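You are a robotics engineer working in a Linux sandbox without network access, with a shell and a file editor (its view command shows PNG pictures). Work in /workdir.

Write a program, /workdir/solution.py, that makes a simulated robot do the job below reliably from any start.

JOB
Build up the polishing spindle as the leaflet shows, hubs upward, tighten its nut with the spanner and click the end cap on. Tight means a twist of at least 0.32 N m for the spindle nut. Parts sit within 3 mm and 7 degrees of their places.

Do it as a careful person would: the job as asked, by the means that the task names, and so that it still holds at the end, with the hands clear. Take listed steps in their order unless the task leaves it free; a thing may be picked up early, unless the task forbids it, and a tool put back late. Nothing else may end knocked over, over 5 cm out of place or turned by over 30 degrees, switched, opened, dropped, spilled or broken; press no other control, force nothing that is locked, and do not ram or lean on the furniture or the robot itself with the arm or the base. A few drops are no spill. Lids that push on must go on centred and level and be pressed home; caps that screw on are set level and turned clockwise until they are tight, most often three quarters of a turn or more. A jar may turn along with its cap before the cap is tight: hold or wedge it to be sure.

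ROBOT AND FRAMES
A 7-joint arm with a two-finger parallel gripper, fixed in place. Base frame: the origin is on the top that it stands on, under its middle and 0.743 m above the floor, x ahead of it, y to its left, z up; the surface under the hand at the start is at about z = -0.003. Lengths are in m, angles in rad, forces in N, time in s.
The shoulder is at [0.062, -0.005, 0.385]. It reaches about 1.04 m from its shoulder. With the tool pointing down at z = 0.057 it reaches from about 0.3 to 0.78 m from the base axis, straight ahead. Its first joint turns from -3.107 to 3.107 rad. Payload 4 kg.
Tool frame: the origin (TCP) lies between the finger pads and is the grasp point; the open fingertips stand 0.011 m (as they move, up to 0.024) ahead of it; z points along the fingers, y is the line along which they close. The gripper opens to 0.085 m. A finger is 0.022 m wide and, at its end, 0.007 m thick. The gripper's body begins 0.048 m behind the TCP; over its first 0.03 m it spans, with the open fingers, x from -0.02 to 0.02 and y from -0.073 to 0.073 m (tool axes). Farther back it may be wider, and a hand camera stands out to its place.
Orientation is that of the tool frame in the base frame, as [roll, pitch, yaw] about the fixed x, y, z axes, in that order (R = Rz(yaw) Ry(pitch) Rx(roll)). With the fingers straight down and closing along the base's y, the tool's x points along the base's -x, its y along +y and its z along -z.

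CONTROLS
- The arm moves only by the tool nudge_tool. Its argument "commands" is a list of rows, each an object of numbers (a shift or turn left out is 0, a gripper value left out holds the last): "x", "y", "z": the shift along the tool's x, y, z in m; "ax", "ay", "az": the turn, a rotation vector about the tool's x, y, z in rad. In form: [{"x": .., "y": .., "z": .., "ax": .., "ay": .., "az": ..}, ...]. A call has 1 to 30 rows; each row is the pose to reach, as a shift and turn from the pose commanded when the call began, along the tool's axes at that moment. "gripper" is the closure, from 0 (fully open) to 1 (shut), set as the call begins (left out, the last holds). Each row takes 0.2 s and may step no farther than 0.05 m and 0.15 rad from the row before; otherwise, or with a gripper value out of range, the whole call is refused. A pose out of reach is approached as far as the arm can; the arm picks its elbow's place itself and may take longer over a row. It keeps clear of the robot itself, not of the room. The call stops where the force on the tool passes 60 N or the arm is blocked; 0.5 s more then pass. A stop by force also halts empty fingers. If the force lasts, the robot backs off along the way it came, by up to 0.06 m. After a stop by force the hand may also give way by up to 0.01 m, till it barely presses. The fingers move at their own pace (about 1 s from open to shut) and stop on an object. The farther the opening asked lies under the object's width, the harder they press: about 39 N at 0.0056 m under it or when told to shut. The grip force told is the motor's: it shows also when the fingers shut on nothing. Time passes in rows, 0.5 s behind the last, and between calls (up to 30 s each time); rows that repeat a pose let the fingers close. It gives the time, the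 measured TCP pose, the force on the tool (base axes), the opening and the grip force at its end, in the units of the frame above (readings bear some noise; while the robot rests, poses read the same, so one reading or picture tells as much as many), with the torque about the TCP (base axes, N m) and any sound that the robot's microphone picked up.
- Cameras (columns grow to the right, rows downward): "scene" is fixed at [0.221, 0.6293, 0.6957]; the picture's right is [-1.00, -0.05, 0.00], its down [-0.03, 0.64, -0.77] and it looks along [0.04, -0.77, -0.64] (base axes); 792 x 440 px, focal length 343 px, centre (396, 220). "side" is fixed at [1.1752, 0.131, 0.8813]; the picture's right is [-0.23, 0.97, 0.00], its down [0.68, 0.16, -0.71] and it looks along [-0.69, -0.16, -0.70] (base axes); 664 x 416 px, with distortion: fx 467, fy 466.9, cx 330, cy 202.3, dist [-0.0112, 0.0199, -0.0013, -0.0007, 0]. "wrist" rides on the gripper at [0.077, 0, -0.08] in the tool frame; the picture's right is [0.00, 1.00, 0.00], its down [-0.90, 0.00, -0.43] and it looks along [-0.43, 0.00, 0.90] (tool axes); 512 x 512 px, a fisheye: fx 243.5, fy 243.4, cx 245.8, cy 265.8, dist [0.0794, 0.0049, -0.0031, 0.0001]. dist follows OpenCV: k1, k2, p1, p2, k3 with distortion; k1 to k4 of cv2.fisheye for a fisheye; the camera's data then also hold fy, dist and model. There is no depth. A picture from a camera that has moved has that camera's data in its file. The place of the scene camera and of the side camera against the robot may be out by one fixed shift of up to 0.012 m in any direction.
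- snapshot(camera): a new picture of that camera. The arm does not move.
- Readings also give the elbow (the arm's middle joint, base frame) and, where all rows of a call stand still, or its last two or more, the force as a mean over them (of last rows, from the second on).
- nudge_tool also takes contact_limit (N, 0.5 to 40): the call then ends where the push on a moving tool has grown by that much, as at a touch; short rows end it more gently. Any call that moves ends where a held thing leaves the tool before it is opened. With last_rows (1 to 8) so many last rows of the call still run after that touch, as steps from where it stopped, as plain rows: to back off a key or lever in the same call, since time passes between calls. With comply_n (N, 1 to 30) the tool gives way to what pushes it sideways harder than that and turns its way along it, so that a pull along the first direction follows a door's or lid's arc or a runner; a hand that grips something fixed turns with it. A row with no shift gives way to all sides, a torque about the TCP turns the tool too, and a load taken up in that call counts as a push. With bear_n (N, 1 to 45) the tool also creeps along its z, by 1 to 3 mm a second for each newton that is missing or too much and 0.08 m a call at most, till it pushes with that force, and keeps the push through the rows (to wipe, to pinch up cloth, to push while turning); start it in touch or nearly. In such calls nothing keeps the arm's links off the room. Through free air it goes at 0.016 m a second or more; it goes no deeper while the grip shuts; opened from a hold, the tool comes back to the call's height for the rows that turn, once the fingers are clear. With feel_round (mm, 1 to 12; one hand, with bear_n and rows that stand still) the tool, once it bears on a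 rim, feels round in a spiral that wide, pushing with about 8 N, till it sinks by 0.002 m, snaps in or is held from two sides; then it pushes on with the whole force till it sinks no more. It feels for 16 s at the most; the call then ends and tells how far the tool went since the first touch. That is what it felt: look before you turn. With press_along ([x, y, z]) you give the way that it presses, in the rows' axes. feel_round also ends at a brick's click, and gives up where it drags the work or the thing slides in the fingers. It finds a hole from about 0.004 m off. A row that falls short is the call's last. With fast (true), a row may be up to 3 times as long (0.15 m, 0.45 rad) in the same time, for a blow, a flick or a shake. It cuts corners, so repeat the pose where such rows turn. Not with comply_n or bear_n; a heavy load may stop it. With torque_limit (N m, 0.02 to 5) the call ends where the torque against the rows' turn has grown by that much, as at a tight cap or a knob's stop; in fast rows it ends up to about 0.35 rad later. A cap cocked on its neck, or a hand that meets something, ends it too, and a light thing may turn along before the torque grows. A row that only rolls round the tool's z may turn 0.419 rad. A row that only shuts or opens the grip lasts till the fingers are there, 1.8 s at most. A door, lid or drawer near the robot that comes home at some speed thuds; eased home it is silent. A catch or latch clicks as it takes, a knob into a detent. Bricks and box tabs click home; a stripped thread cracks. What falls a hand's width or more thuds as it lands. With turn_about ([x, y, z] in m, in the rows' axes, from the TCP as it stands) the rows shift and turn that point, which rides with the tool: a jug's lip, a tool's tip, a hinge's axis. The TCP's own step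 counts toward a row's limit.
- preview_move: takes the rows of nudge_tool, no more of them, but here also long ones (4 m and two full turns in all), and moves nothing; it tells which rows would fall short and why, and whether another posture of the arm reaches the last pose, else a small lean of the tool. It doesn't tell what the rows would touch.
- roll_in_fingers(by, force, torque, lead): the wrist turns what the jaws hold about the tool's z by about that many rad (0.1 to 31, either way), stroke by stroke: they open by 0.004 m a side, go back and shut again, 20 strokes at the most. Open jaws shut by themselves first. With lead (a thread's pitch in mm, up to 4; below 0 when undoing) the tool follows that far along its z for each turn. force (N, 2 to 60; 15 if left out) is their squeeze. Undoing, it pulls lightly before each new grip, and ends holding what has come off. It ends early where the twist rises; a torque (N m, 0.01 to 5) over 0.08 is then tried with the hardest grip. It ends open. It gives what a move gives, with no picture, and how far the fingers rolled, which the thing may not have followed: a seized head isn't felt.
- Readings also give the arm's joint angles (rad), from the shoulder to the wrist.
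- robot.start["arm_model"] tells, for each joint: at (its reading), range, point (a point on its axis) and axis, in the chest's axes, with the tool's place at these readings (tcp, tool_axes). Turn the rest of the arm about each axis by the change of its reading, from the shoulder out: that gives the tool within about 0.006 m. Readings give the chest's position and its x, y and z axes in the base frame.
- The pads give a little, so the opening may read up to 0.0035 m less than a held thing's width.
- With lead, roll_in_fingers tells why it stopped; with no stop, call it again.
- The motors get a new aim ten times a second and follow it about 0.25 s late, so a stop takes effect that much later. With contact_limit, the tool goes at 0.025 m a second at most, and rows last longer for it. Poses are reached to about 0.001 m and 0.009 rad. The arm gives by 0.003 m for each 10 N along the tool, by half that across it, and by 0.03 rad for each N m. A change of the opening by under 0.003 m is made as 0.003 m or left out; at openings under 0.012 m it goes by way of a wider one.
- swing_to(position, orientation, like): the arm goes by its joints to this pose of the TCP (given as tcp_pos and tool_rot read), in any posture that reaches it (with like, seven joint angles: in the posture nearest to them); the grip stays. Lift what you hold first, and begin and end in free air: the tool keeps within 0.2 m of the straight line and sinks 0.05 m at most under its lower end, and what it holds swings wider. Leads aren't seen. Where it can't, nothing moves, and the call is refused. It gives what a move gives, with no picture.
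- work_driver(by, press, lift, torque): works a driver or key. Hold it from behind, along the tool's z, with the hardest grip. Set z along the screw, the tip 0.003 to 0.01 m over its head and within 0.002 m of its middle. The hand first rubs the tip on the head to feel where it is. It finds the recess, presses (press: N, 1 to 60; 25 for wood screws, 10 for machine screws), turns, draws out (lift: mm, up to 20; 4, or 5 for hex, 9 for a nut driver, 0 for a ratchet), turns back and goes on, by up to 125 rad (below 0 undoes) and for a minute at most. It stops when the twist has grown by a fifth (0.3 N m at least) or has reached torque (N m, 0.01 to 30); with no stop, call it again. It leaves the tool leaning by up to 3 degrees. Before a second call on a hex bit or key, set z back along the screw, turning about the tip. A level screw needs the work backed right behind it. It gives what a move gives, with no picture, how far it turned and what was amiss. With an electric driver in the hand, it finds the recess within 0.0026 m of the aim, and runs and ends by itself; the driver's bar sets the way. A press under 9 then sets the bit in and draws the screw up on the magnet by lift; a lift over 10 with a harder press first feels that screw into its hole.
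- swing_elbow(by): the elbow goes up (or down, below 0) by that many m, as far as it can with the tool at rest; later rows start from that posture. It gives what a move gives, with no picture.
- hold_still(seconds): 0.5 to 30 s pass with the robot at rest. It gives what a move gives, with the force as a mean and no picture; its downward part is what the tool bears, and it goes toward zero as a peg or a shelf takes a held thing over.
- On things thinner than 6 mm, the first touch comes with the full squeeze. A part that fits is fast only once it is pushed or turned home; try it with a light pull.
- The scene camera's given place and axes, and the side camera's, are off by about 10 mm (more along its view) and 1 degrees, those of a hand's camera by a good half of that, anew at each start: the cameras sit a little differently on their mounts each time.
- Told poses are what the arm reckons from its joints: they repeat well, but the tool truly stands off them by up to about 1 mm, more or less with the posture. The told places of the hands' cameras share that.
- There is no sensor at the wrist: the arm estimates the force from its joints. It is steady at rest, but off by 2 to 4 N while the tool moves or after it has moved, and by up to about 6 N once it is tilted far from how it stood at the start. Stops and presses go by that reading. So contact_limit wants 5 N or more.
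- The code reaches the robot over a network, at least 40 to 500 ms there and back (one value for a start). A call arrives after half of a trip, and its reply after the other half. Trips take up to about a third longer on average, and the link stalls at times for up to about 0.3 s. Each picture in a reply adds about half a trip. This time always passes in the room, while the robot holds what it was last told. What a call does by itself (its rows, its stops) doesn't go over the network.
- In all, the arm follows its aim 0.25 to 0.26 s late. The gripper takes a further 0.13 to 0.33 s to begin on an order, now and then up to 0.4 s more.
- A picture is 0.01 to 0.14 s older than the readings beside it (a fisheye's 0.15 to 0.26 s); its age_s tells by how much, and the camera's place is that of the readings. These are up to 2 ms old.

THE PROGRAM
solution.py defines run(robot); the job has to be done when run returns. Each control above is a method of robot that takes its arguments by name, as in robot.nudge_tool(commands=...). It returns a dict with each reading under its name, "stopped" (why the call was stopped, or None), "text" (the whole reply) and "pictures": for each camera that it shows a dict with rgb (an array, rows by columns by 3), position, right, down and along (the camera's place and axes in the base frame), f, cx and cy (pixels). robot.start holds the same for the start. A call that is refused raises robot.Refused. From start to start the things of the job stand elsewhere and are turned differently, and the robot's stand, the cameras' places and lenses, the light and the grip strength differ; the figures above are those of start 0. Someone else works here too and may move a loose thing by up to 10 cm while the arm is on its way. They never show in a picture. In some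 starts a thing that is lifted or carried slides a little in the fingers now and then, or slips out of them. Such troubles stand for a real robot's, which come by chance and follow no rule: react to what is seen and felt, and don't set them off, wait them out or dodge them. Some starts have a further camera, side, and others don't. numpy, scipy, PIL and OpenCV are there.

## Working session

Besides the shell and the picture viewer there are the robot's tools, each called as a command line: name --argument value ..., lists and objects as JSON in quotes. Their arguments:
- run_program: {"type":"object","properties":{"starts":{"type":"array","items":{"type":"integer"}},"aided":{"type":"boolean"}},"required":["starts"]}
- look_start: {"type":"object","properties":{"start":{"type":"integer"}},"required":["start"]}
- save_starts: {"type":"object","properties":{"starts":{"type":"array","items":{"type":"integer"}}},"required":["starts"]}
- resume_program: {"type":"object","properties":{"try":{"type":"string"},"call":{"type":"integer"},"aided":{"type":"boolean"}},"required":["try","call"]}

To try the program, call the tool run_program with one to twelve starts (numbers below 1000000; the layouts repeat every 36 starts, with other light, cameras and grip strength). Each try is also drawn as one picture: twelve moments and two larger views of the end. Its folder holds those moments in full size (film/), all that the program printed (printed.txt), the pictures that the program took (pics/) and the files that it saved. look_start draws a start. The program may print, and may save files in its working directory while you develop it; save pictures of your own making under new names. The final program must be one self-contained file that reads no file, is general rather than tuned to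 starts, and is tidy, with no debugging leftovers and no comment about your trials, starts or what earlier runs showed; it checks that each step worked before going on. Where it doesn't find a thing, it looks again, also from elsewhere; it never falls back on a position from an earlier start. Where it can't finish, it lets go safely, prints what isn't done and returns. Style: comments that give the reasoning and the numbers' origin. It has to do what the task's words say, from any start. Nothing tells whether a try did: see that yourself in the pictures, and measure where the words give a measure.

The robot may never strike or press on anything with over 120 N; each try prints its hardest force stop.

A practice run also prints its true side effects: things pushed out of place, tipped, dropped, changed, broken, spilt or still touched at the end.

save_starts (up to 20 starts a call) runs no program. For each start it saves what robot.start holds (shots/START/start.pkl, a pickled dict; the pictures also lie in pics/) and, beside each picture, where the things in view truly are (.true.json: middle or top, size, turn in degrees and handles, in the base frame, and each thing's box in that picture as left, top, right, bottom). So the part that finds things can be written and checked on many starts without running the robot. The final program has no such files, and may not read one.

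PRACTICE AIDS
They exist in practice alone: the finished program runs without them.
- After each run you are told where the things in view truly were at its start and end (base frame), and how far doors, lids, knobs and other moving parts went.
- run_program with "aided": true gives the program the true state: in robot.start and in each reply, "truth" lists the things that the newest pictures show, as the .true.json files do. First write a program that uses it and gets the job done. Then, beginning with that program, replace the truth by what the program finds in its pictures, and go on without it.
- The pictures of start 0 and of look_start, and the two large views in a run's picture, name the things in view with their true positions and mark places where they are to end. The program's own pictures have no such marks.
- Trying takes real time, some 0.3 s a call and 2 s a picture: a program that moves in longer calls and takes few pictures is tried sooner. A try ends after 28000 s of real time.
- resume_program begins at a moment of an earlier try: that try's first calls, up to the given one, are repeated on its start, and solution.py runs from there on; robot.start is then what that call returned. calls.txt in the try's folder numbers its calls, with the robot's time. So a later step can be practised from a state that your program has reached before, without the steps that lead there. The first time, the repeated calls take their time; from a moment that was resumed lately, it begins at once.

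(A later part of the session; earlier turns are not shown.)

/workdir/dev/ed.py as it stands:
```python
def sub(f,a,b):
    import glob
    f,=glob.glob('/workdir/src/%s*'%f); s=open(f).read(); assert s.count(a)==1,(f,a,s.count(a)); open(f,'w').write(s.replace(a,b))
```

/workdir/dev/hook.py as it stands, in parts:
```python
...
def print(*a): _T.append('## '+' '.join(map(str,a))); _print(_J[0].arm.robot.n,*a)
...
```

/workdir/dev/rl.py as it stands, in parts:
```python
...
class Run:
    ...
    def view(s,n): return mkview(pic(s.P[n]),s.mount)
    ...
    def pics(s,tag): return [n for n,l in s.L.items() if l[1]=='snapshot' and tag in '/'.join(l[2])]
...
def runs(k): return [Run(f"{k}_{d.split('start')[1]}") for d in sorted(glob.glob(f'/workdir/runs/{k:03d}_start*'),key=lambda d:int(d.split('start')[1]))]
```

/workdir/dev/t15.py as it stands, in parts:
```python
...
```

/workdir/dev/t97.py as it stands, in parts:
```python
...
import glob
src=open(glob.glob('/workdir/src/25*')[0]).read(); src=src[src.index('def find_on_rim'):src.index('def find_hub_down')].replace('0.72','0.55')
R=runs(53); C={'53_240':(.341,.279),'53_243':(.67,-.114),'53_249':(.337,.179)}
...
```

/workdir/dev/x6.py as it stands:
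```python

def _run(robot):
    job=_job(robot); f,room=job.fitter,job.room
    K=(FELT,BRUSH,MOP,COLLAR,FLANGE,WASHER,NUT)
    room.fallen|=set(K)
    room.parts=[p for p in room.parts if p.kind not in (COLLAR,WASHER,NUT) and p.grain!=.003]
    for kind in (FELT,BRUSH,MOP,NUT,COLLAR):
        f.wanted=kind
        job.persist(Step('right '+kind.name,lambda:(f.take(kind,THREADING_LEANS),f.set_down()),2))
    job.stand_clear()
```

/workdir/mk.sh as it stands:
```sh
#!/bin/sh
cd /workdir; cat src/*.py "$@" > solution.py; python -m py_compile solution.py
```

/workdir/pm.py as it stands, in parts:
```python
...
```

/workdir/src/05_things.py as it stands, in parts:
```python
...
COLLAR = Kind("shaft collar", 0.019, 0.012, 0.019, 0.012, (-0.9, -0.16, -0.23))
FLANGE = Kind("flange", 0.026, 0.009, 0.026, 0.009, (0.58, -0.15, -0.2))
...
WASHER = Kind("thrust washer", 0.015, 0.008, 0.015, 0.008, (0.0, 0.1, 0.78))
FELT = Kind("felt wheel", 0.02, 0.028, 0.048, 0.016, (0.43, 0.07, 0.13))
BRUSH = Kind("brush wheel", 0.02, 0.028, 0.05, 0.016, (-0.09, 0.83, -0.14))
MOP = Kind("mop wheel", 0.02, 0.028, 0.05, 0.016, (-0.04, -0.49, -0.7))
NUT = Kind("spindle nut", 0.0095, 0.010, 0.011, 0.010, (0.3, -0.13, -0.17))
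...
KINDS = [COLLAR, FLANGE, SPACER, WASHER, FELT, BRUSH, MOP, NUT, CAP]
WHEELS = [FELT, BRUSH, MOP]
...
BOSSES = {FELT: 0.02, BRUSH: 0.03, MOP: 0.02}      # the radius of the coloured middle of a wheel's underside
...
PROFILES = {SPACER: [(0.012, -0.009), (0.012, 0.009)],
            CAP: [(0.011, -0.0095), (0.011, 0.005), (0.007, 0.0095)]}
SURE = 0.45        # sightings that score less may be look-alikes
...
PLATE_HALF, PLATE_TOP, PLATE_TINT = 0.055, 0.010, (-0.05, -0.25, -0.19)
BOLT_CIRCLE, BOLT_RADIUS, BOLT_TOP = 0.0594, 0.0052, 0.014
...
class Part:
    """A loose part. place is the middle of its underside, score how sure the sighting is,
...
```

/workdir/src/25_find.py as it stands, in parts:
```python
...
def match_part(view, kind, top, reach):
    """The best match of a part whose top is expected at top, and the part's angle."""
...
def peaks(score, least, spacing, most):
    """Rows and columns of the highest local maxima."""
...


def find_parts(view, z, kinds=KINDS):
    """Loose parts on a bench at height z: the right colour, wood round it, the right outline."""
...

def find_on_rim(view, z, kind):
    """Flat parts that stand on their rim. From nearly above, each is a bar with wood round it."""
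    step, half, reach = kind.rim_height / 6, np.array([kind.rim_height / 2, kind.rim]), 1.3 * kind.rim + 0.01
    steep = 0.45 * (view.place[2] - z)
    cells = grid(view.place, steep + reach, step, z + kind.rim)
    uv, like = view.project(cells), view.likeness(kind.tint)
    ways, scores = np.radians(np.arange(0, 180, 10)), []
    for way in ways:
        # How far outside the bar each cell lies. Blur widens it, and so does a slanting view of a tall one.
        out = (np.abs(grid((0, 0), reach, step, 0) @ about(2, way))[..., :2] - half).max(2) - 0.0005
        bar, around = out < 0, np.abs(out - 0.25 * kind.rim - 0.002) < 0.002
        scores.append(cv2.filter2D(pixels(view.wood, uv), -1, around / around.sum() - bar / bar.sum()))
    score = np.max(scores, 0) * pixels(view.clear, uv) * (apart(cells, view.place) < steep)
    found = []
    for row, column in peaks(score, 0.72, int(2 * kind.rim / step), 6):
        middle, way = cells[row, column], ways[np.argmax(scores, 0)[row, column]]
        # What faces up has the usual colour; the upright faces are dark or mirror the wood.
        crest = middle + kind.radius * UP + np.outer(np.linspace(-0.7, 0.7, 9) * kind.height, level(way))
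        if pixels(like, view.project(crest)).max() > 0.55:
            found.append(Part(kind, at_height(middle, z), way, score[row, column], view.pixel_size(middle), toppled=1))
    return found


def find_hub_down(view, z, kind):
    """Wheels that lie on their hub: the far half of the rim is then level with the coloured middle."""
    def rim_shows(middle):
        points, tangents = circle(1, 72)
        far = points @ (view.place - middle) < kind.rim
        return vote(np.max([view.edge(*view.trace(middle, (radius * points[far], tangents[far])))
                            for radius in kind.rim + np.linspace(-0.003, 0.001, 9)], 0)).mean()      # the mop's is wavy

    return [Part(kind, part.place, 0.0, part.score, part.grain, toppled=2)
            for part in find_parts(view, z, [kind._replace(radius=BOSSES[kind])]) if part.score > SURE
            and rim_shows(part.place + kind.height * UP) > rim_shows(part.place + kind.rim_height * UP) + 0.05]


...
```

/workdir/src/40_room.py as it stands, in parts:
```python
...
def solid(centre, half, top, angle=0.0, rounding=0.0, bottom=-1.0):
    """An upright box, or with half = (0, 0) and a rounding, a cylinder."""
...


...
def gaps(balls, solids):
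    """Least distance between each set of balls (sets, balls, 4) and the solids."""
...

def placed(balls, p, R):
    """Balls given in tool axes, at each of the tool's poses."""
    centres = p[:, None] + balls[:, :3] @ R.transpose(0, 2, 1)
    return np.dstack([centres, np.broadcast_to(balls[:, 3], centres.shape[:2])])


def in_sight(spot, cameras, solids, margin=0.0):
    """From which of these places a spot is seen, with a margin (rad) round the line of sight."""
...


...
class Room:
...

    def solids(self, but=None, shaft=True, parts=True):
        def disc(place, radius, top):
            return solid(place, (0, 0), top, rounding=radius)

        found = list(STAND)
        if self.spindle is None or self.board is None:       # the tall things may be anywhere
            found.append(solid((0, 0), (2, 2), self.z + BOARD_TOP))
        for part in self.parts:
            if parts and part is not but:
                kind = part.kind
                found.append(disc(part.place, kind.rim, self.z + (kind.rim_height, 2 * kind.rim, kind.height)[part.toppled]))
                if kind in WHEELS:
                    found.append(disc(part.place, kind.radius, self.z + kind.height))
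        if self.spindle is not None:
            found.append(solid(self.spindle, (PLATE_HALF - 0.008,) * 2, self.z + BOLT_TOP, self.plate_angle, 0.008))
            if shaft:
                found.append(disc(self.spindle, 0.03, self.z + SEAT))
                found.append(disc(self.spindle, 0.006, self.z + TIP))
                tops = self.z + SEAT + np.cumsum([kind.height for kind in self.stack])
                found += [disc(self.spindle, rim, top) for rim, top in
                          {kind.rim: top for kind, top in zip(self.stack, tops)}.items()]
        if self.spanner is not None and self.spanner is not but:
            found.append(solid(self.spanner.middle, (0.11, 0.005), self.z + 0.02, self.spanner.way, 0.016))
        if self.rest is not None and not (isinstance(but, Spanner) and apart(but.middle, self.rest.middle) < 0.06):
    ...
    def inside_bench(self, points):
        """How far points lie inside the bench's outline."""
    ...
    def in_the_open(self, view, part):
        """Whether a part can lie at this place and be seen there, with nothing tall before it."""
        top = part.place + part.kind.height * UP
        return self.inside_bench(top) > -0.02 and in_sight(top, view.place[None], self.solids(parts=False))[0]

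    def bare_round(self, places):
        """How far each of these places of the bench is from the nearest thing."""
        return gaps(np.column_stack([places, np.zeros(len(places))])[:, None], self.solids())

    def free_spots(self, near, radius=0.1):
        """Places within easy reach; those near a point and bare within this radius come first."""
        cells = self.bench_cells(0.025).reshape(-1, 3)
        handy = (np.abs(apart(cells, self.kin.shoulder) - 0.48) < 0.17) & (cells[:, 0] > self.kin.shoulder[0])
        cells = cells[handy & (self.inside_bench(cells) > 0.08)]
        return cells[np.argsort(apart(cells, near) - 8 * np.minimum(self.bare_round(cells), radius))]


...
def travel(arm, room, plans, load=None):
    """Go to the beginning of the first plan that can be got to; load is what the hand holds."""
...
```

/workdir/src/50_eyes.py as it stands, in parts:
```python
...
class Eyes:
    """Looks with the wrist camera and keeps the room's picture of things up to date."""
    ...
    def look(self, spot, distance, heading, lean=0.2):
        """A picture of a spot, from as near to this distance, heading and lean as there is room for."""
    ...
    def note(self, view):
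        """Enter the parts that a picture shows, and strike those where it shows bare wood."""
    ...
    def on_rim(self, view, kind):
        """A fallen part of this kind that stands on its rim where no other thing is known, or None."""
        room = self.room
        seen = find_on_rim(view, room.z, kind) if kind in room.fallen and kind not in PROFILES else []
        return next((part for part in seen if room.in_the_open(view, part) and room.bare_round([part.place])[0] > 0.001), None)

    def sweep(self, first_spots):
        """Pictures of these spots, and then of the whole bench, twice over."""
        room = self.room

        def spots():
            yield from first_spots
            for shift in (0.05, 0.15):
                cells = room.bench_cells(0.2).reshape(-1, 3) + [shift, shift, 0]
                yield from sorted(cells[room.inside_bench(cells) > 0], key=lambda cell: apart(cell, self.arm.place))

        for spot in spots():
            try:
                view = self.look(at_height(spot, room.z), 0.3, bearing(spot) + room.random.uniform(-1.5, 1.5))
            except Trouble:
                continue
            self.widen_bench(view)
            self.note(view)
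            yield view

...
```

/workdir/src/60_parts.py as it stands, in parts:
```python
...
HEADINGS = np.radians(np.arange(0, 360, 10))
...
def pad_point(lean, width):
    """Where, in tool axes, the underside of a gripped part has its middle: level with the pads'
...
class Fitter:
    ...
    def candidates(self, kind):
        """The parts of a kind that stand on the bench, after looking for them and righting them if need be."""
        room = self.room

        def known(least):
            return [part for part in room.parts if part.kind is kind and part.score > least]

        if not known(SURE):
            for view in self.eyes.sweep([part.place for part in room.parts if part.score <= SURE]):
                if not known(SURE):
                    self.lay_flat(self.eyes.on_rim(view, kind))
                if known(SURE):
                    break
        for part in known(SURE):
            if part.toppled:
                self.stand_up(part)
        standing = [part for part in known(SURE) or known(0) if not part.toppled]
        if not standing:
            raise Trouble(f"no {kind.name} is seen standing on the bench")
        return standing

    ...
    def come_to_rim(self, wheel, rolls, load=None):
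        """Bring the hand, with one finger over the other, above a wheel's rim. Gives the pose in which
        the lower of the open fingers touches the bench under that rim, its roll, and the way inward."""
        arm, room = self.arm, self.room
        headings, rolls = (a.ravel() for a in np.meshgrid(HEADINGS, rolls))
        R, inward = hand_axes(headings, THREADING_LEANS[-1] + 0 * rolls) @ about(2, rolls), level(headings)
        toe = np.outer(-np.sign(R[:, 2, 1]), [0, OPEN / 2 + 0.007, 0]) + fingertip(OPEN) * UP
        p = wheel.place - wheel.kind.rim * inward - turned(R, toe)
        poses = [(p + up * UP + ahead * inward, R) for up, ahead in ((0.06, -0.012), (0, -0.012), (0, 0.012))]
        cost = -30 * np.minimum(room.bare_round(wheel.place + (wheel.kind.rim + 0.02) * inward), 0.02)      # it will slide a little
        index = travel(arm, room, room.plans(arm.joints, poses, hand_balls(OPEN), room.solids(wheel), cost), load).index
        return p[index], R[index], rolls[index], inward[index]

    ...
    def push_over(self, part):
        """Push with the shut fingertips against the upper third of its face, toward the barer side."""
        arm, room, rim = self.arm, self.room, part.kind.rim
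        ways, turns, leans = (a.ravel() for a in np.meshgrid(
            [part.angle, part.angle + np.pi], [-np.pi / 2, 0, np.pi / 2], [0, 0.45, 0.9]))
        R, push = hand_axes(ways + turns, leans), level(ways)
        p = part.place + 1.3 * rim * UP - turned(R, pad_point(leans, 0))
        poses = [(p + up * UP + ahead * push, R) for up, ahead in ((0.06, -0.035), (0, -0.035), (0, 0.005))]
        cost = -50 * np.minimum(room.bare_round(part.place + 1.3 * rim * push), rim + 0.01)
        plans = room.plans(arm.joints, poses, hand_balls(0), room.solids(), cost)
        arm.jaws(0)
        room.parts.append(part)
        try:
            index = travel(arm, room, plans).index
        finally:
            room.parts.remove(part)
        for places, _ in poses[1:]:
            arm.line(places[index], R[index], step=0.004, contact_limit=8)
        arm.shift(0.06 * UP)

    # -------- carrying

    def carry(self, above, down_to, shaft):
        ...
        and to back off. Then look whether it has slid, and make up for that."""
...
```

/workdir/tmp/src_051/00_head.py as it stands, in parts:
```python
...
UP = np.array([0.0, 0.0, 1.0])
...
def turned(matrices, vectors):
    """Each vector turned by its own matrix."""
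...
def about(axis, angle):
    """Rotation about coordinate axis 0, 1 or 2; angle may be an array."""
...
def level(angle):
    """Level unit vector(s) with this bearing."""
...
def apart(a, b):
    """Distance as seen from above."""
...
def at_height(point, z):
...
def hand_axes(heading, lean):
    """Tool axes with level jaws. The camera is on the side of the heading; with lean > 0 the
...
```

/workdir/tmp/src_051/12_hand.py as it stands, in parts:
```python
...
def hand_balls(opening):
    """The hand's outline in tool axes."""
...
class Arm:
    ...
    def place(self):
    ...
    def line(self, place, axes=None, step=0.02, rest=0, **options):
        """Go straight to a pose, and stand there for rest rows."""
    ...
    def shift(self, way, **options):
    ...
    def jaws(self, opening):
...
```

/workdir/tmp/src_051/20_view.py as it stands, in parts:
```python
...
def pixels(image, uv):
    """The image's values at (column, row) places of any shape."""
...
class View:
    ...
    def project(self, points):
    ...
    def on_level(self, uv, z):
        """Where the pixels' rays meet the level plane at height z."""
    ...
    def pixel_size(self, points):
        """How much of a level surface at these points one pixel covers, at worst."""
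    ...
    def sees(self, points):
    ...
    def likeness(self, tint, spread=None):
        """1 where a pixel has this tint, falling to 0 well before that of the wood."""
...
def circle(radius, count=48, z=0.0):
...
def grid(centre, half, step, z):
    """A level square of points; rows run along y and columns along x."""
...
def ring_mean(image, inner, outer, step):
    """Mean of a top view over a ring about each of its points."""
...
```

```bash
cd /workdir/dev && cat > e52.py <<'E'
from ed import sub
import glob
f,=glob.glob('/workdir/src/25*'); s=open(f).read()
a=s.index('def find_on_rim'); b=s.index('def find_hub_down')
s=s[:a]+'''def find_on_rim(view, z, kind, solids):
    """Flat parts that stand on their rim. From nearly above, each is a bar with nothing round it
    but wood and the solids that are known."""
    step, half, reach = kind.rim_height / 6, np.array([kind.rim_height / 2, kind.rim]), 1.3 * kind.rim + 0.01
    steep = 0.45 * (view.place[2] - z)
    cells = grid(view.place, steep + reach, step, z + kind.rim)
    uv, like = view.project(cells), view.likeness(kind.tint)
    known = np.maximum(pixels(view.wood, uv), distances(view.on_level(uv, z + PLATE_TOP), solids) < 0.004)
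    ways, scores = np.radians(np.arange(0, 180, 10)), []
    for way in ways:
        off = np.abs(grid((0, 0), reach, step, 0) @ about(2, way))[..., :2]
        out = (off - half).max(2)
        # The bar's ends slope away and may mirror the wood. A slanting view widens it with its height.
        bar = (out < 0.0005) * (1.1 - off[..., 1] / kind.rim)
        around = np.abs(out - 0.25 * kind.rim - 0.0025) < 0.002
        scores.append(cv2.filter2D(known, -1, around / around.sum() - bar / bar.sum()))
    score = np.max(scores, 0) * pixels(view.clear, uv) * (apart(cells, view.place) < steep)
    found = []
    for row, column in peaks(score, 0.72, int(2 * kind.rim / step), 6):
        middle, way = cells[row, column], ways[np.argmax(scores, 0)[row, column]]
        # Only what faces up has the usual colour.
        crest = middle + kind.radius * UP + np.outer(np.linspace(-0.7, 0.7, 9) * kind.height, level(way))
        if pixels(like, view.project(crest)).max() > 0.55:
            found.append(Part(kind, at_height(middle, z), way, score[row, column], view.pixel_size(middle), toppled=1))
    return found


'''+s[b:]
open(f,'w').write(s)
sub('40','''def placed(balls''','''def distances(points, solids):
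    """How far each point is from the nearest of the solids."""
    return gaps(np.insert(points, 3, 0, -1).reshape(-1, 1, 4), solids).reshape(points.shape[:-1])


def placed(balls''')
sub('40','''    def bare_round(self, places):
        """How far each of these places of the bench is from the nearest thing."""
        return gaps(np.column_stack([places, np.zeros(len(places))])[:, None], self.solids())

''','')
sub('40','self.bare_round(cells)','distances(cells, self.solids())')
sub('40','''    def solids(self, but=None, shaft=True, parts=True):
''','''    def solids(self, but=None, shaft=True, least_score=0.0):
''')
sub('40','if parts and part is not but:','if part.score > least_score and part is not but:')
sub('40','self.solids(parts=False)','self.solids(least_score=np.inf)')
sub('50','''        """A fallen part of this kind that stands on its rim where no other thing is known, or None."""
        room = self.room
        seen = find_on_rim(view, room.z, kind) if kind in room.fallen and kind not in PROFILES else []
        return next((part for part in seen if room.in_the_open(view, part) and room.bare_round([part.place])[0] > 0.001), None)
''','''        """A fallen part of this kind that stands on its rim, or None."""
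        room = self.room
        if kind in PROFILES or kind not in room.fallen:
            return None
        seen = find_on_rim(view, room.z, kind, room.solids(least_score=SURE))
        return next((part for part in seen if room.in_the_open(view, part)), None)
''')
sub('60','''        cost = -30 * np.minimum(room.bare_round(wheel.place + (wheel.kind.rim + 0.02) * inward), 0.02)      # it will slide a little
''','''        beyond = wheel.place + (wheel.kind.rim + 0.02) * inward      # it will slide a little that way
        cost = -30 * np.minimum(distances(beyond, room.solids(wheel)), 0.02)
''')
sub('60','room.bare_round(part.place + 1.3 * rim * push)','distances(part.place + 1.3 * rim * push, room.solids())')
sub('60','(0, -0.035), (0, 0.005))]','(0, -0.035), (0, 0.02))]')
sub('60','''        arm, room, rim = self.arm, self.room, part.kind.rim
''','''        arm, room, rim = self.arm, self.room, part.kind.rim
        room.parts = [other for other in room.parts if other.score > SURE or apart(other.place, part.place) > 2 * rim]
''')
E
python e52.py; cat > t96.py <<'E'
from rl import *
from multiprocessing import Pool
def F(room,v,kind): return [p for p in find_on_rim(v,room.z,kind,room.solids(least_score=SURE)) if room.in_the_open(v,p)][:1]
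def one(name):
    r=Run(name); out=[]
    for n in r.pics('survey')+r.pics('pick')[::2]+r.pics('sweep')[:2]:
        room=r.room(max([1]+[k for k,s in enumerate(r.S) if s['n']<n])); v=r.view(n)
        room.parts+=[p for p in find_parts(v,r.z) if p.score>.3]
        for kind in (COLLAR,FLANGE,WASHER,NUT,FELT,BRUSH,MOP):
            out+=[f"{kind.name[-6:]} {name[3:]}:{n} {p.score:.2f} g{p.grain*1e3:.1f}" for p in F(room,v,kind)]
    return out
if __name__=='__main__':
  for r in runs(53):
    rows={k:[] for k in (COLLAR,FLANGE,WASHER,NUT,BRUSH)}
    for n in r.pics('shots'):
        v=r.view(n); room=r.room(1); room.parts=find_parts(v,r.z)
        for kind in rows: rows[kind]+=[f"{p.place[0]*1e3:.0f},{p.place[1]*1e3:.0f} {p.score:.2f} a{np.degrees(p.angle):.0f}" for p in F(room,v,kind)]
    for kind in rows: print(r.name,kind.name,' | '.join(rows[kind][-6:]))
  r=Run('56_249'); room=r.room(1); room.parts=[]; print([(p.place,p.score,np.degrees(p.angle)) for p in F(room,r.view(641),NUT)])
  print(' | '.join(sum(Pool(2).map(one,[r.name for r in runs(51)][:6]),[])))
E
python t96.py
```

```text
53_240 shaft collar 616,-318 0.96 a100 | 616,-318 0.98 a100 | 616,-318 0.98 a100 | 616,-319 0.98 a100 | 617,-315 0.73 a130 | 618,-320 0.98 a110
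53_240 flange 604,-124 0.74 a160 | 637,-246 0.98 a110 | 634,-239 0.98 a110 | 635,-245 0.99 a110 | 635,-244 1.00 a110 | 638,-239 0.98 a110
53_240 thrust washer 373,110 0.87 a130 | 372,110 0.94 a130 | 371,109 0.94 a130
53_240 spindle nut 650,-239 0.86 a110 | 653,-230 0.85 a100 | 342,281 0.91 a140 | 341,280 0.89 a110 | 340,279 0.89 a120 | 340,280 0.92 a120
53_240 brush wheel 
53_243 shaft collar 587,-364 0.98 a80 | 584,-363 0.98 a80 | 586,-360 0.96 a80 | 585,-364 0.97 a80 | 584,-363 0.98 a80 | 584,-359 0.93 a80
53_243 flange 
53_243 thrust washer 437,108 1.00 a140 | 438,109 0.94 a140 | 436,110 1.00 a150
53_243 spindle nut 668,-114 0.92 a70 | 669,-115 0.93 a90 | 668,-113 0.91 a80
53_243 brush wheel 
53_249 shaft collar 554,302 0.74 a20 | 435,453 0.97 a140 | 438,456 1.00 a140 | 438,455 1.00 a140 | 432,456 0.90 a140 | 430,458 0.83 a130
53_249 flange 
53_249 thrust washer 108,475 1.00 a140 | 109,476 1.00 a140 | 108,476 0.92 a140
53_249 spindle nut 337,179 0.95 a140 | 335,175 0.85 a120 | 335,177 0.89 a30 | 335,175 0.91 a150
53_249 brush wheel 558,316 0.89 a0
[(array([ 0.3353,  0.176 , -0.0084]), np.float32(0.8244292), np.float64(150.0))]
collar 227:156 0.74 g0.7 | collar 228:73 0.73 g0.7 | flange 228:73 0.84 g0.7 | collar 228:165 0.72 g0.7 | flange 228:165 0.87 g0.7 | flange 228:256 0.72 g0.7 | flange 229:154 0.73 g0.6 | collar 230:242 0.72 g0.7 | flange 230:242 0.74 g0.7 | washer 231:37 0.73 g0.8 | collar 231:74 0.81 g0.7 | flange 231:74 0.75 g0.7 | flange 231:246 0.83 g0.7 | flange 233:278 0.78 g0.7 | le nut 233:407 0.75 g0.8
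```

```bash
cd /workdir/dev; python - <<'E'
from ed import sub
sub('25','peaks(score, 0.72,','peaks(score, 0.78,')
E
cd ..; python dev/res.py 53_243 9; sed -i 's/for kind in (FELT,BRUSH,MOP,NUT,COLLAR):/for kind in (FELT,MOP,NUT):/; s/f.set_down()),2))/f.set_down()),3))/' dev/x6.py; ./mk.sh dev/hook.py dev/_res.py dev/x6.py
```

```text
/workdir/runs/053_start243 call 356 []
```

resume_program --try "053_start243" --call 356 --aided true

```text
start 243: the program ran to its end; ended at 2401 s after 869 calls; force stops 0; side effects: none; picture: runs/057_start243/film.png
truly, at the start (base frame, m): shaft collar middle [0.857, -0.327, 0.0], turned 126.0 degrees; flange middle [0.748, -0.163, -0.002], turned 0.0 degrees; felt wheel middle [0.719, -0.495, 0.008], turned -46.0 degrees; flange middle [0.357, 0.013, -0.002], turned 91.0 degrees; spacer middle [0.495, -0.285, 0.003], turned 121.0 degrees; flange middle [0.817, -0.244, -0.002], turned 167.0 degrees; brush wheel middle [0.609, -0.339, 0.008], turned 105.0 degrees; flange middle [0.443, -0.025, -0.002], turned 111.0 degrees; spacer middle [0.584, -0.097, 0.003], turned -117.0 degrees; flange middle [0.706, -0.27, -0.002], turned 36.0 degrees; mop wheel middle [0.354, -0.214, 0.008], turned 175.0 degrees; flange middle [0.544, -0.001, -0.002], turned -104.0 degrees; thrust washer middle [0.39, 0.084, -0.002], turned 25.0 degrees; spindle nut middle [0.662, -0.098, -0.001], turned 0.0 degrees; end cap middle [0.371, 0.231, 0.003], turned 56.0 degrees
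truly, at the end (base frame, m): shaft collar middle [0.585, -0.363, 0.012], turned 170.0 degrees; flange middle [0.748, -0.163, -0.002], turned 0.0 degrees; felt wheel middle [0.487, -0.215, 0.023], turned -100.0 degrees; flange middle [0.357, 0.013, -0.002], turned 91.0 degrees; spacer middle [0.451, -0.278, 0.003], turned 104.0 degrees; flange middle [0.626, -0.323, -0.002], turned 101.0 degrees; brush wheel middle [0.542, -0.915, -0.008], turned 144.0 degrees; flange middle [0.443, -0.025, -0.002], turned 111.0 degrees; spacer middle [0.584, -0.097, 0.003], turned -117.0 degrees; flange middle [0.706, -0.27, -0.002], turned 36.0 degrees; mop wheel middle [0.316, -0.189, 0.008], turned -133.0 degrees; flange middle [0.544, -0.001, -0.002], turned -104.0 degrees; thrust washer middle [0.437, 0.109, 0.008], turned 50.0 degrees; spindle nut middle [0.665, -0.114, -0.001], turned 29.0 degrees; end cap middle [0.371, 0.231, 0.003], turned 56.0 degrees
248 Trying to right felt wheel: no felt wheel is seen standing on the bench.
478 Trying to right felt wheel: no felt wheel is seen standing on the bench.
719 Trying to right felt wheel: no felt wheel is seen standing on the bench.
728 Trying to right mop wheel: the mop wheel does not stand where it was seen.
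```

```bash
cd /workdir/dev; cat > t99.py <<'E'
from rl import *
r=Run('57_243'); room=r.room(0); c=np.array([0.487,-0.215,0.036]); ims=[]
for n in r.pics('')[:70]:
    v=r.view(n)
    if v.sees(c)[0] and v.pixel_size(c)<.0015:
        P=[p for p in find_parts(v,r.z) if apart(p.place,c)<.04]
        top=v.on_level(v.project(c+[-.004,-.002,0]),r.z+.028); m,_=match_part(v,FELT,top,.008)
        t=np.median(pixels(v.tint,v.project(v.on_level(m.pixel,top[2])+circle(.013)[0])),0)
        print(n,[(p.kind.name,round(p.score,2),room.in_the_open(v,p)) for p in P],f'{m.share:.2f} {m.size:.2f}',t.round(2))
        ims.append(cv2.resize(cv2.getRectSubPix(v.bgr,(160,160),tuple(map(float,v.project(c)))),(200,200)))
cv2.imwrite('../tmp/a.png',np.hstack(ims[:7]))
E
python t99.py
```

```text
10 [('felt wheel', np.float64(0.46), np.True_)] 0.48 1.02 [0.4  0.07 0.13]
176 [] 0.36 1.03 [0.4  0.08 0.13]
181 [('felt wheel', np.float64(0.38), np.True_)] 0.52 1.10 [0.42 0.07 0.14]
201 [] 0.27 0.99 [0.33 0.08 0.13]
205 [('felt wheel', np.float64(0.35), np.True_)] 0.46 0.93 [0.3  0.08 0.15]
282 [] 0.41 0.93 [0.35 0.07 0.14]
```

View /workdir/tmp/a.png

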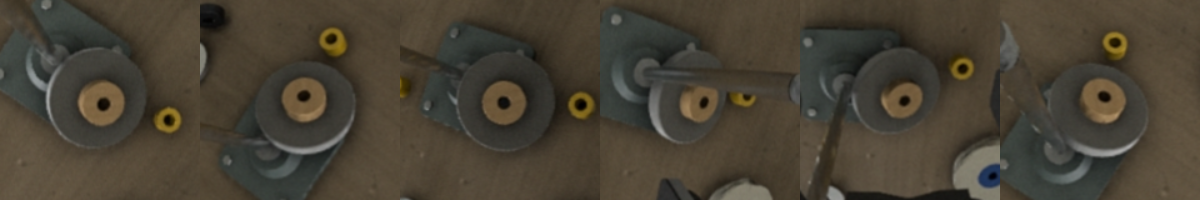

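```bash
cd /workdir/dev && cat > e53.py <<'E'
from ed import sub
sub('25','''def find_hub_down(''','''def find_by_colour(view, z, kind):
    """Patches of a part's colour and size, seen from nearly above. This finds one that leans on
    something or lies on it, but is easily misled."""
    step, top = 0.002, z + PLATE_TOP + kind.height
    cells = grid(view.place, 0.6 * (view.place[2] - top), step, top)
    like = pixels(view.likeness(kind.tint) * view.clear, view.project(cells))
    outer = BOSSES.get(kind, kind.radius) + 0.005
    score = ring_mean(like, -step, kind.radius, step) - 2 * ring_mean(like, outer, outer + 0.005, step)
    return [Part(kind, at_height(cells[row, column], z), 0.0, score[row, column], step) for row, column in peaks(score, 0.3, 15, 8)]


def find_hub_down(''')
sub('50','''    def sweep(self, first_spots):''','''    def glimpses(self, view, kind):
        """Places where a fallen part's colour shows, and no other thing is known to have it."""
        room = self.room
        others = room.solids(least_score=SURE, plate=False)
        return [part for part in find_by_colour(view, room.z, kind) if kind in room.fallen and room.inside_bench(part.place) > 0.03
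                and distances(part.place, others) > 0 and in_sight(part.place + 0.03 * UP, view.place[None], others)[0]]

    def sweep(self, first_spots):''')
sub('40','def solids(self, but=None, shaft=True, least_score=0.0):','def solids(self, but=None, plate=True, shaft=True, least_score=0.0):')
sub('40','''            found.append(solid(self.spindle, (PLATE_HALF - 0.008,) * 2, self.z + BOLT_TOP, self.plate_angle, 0.008))
''','''            if plate:
                found.append(solid(self.spindle, (PLATE_HALF - 0.008,) * 2, self.z + BOLT_TOP, self.plate_angle, 0.008))
''')
sub('60','''        if not known(SURE):
            for view in''','''        if not known(SURE):
            glimpses = []
            for view in''')
sub('60','''                if known(SURE):
                    break
''','''                if known(SURE):
                    break
                glimpses += self.eyes.glimpses(view, kind)
            if glimpses and not known(SURE):
                # Of the places that most pictures agree on, each further attempt takes another.
                self.drag_free(max(glimpses, key=lambda part: (1 + room.setbacks * room.random.random()) * sum(
                    other.score for other in glimpses if apart(other.place, part.place) < 0.015)))
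''')
sub('60','''    # -------- carrying
''','''    def drag_free(self, part):
        """Draw a part that leans on something or is hemmed in onto barer bench, with the fingertips on its top."""
        arm, room, kind = self.arm, self.room, part.kind
        room.parts = [other for other in room.parts if apart(other.place, part.place) > kind.radius]
        ways, headings, leans = (a.ravel() for a in np.meshgrid(HEADINGS[::2], HEADINGS[::3], [0, 0.45, 0.9]))
        R, shifts = hand_axes(headings, leans), 0.06 * level(ways)
        p = part.place + (kind.height + PLATE_TOP) * UP - turned(R, pad_point(leans, 0))
        track = part.place + np.linspace(0, shifts, 5)
        bare = np.minimum(distances(track, room.solids()), room.inside_bench(track) - 0.05)
        plans = room.plans(arm.joints, [(p + 0.04 * UP, R), (p, R), (p + shifts, R)], hand_balls(0), room.solids(),
                           -300 * np.minimum(bare, kind.rim + 0.04).mean(0))
        arm.jaws(0)
        index = travel(arm, room, plans).index
        arm.line(p[index] - 0.02 * UP, R[index], step=0.003, contact_limit=7)
        arm.shift(shifts[index], step=0.003, bear_n=8, press_along=(-UP @ R[index]).tolist())
        arm.shift(0.05 * UP)
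        self.eyes.note(self.eyes.look(track[-1, index], 0.2, headings[index]))

    # -------- carrying
''')
E
python e53.py; cat > t100.py <<'E'
from rl import *
r=Run('57_243'); room=r.room(0); room.fallen=set(KINDS); room.parts=[p for p in room.parts if p.grain!=.003]
e=Eyes.__new__(Eyes); e.room=room; G={k:[] for k in KINDS}
for n in [n for n in r.pics('sweep') if n<248]:
    v=r.view(n); e.note(v)
    for k in KINDS: G[k]+=e.glimpses(v,k)
print([(p.kind.name,p.place[:2].round(3).tolist(),round(float(p.score),2),p.toppled) for p in room.parts if p.score<.5 or p.kind in WHEELS])
for k,g in G.items():
    S=sorted(((sum(o.score for o in g if apart(o.place,p.place)<.015),p) for p in g),key=lambda x:-x[0]); out=[]
    for s,p in S:
        if all(apart(p.place,o.place)>.02 for _,o in out): out.append((s,p))
    print(k.name,[(round(float(s),2),p.place[:2].round(3).tolist()) for s,p in out[:4]])
E
python t100.py
```

```text
[('mop wheel', [0.318, -0.208], 0.85, 0), ('flange', [0.443, -0.025], 0.5, 0)]
shaft collar [(0.74, [0.585, -0.359])]
flange [(0.43, [0.48, -0.185])]
spacer [(0.41, [0.584, -0.079]), (0.4, [0.572, -0.096])]
thrust washer []
felt wheel [(3.79, [0.483, -0.217])]
brush wheel []
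mop wheel []
spindle nut [(1.14, [0.67, -0.113]), (0.32, [0.558, -0.029])]
end cap [(0.68, [0.365, 0.241])]
```

```bash
cd /workdir && wc -l src/* && cat mk.sh && cat dev/x6.py && cat dev/ed.py && ls runs | tail -30
```

```text
    76 src/00_head.py
    63 src/05_things.py
    69 src/10_kin.py
   138 src/12_hand.py
   180 src/20_view.py
   288 src/25_find.py
   288 src/40_room.py
   235 src/50_eyes.py
   427 src/60_parts.py
   343 src/70_spanner.py
    81 src/80_job.py
  2188 total
#!/bin/sh
cd /workdir; cat src/*.py "$@" > solution.py; python -m py_compile solution.py

def _run(robot):
    job=_job(robot); f,room=job.fitter,job.room
    K=(FELT,BRUSH,MOP,COLLAR,FLANGE,WASHER,NUT)
    room.fallen|=set(K)
    room.parts=[p for p in room.parts if p.kind not in (COLLAR,WASHER,NUT) and p.grain!=.003]
    for kind in (FELT,MOP,NUT):
        f.wanted=kind
        job.persist(Step('right '+kind.name,lambda:(f.take(kind,THREADING_LEANS),f.set_down()),3))
    job.stand_clear()
def sub(f,a,b):
    import glob
    f,=glob.glob('/workdir/src/%s*'%f); s=open(f).read(); assert s.count(a)==1,(f,a,s.count(a)); open(f,'w').write(s.replace(a,b))
051_start228
051_start229
051_start230
051_start231
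051_start233
051_start234
051_start235
051_start236
051_start237
051_start238
051_start268
052_start239
052_start240
052_start241
052_start242
052_start243
052_start244
052_start245
052_start246
052_start247
052_start248
052_start249
052_start250
053_start240
053_start243
053_start249
054_start240
055_start240
056_start249
057_start243
```

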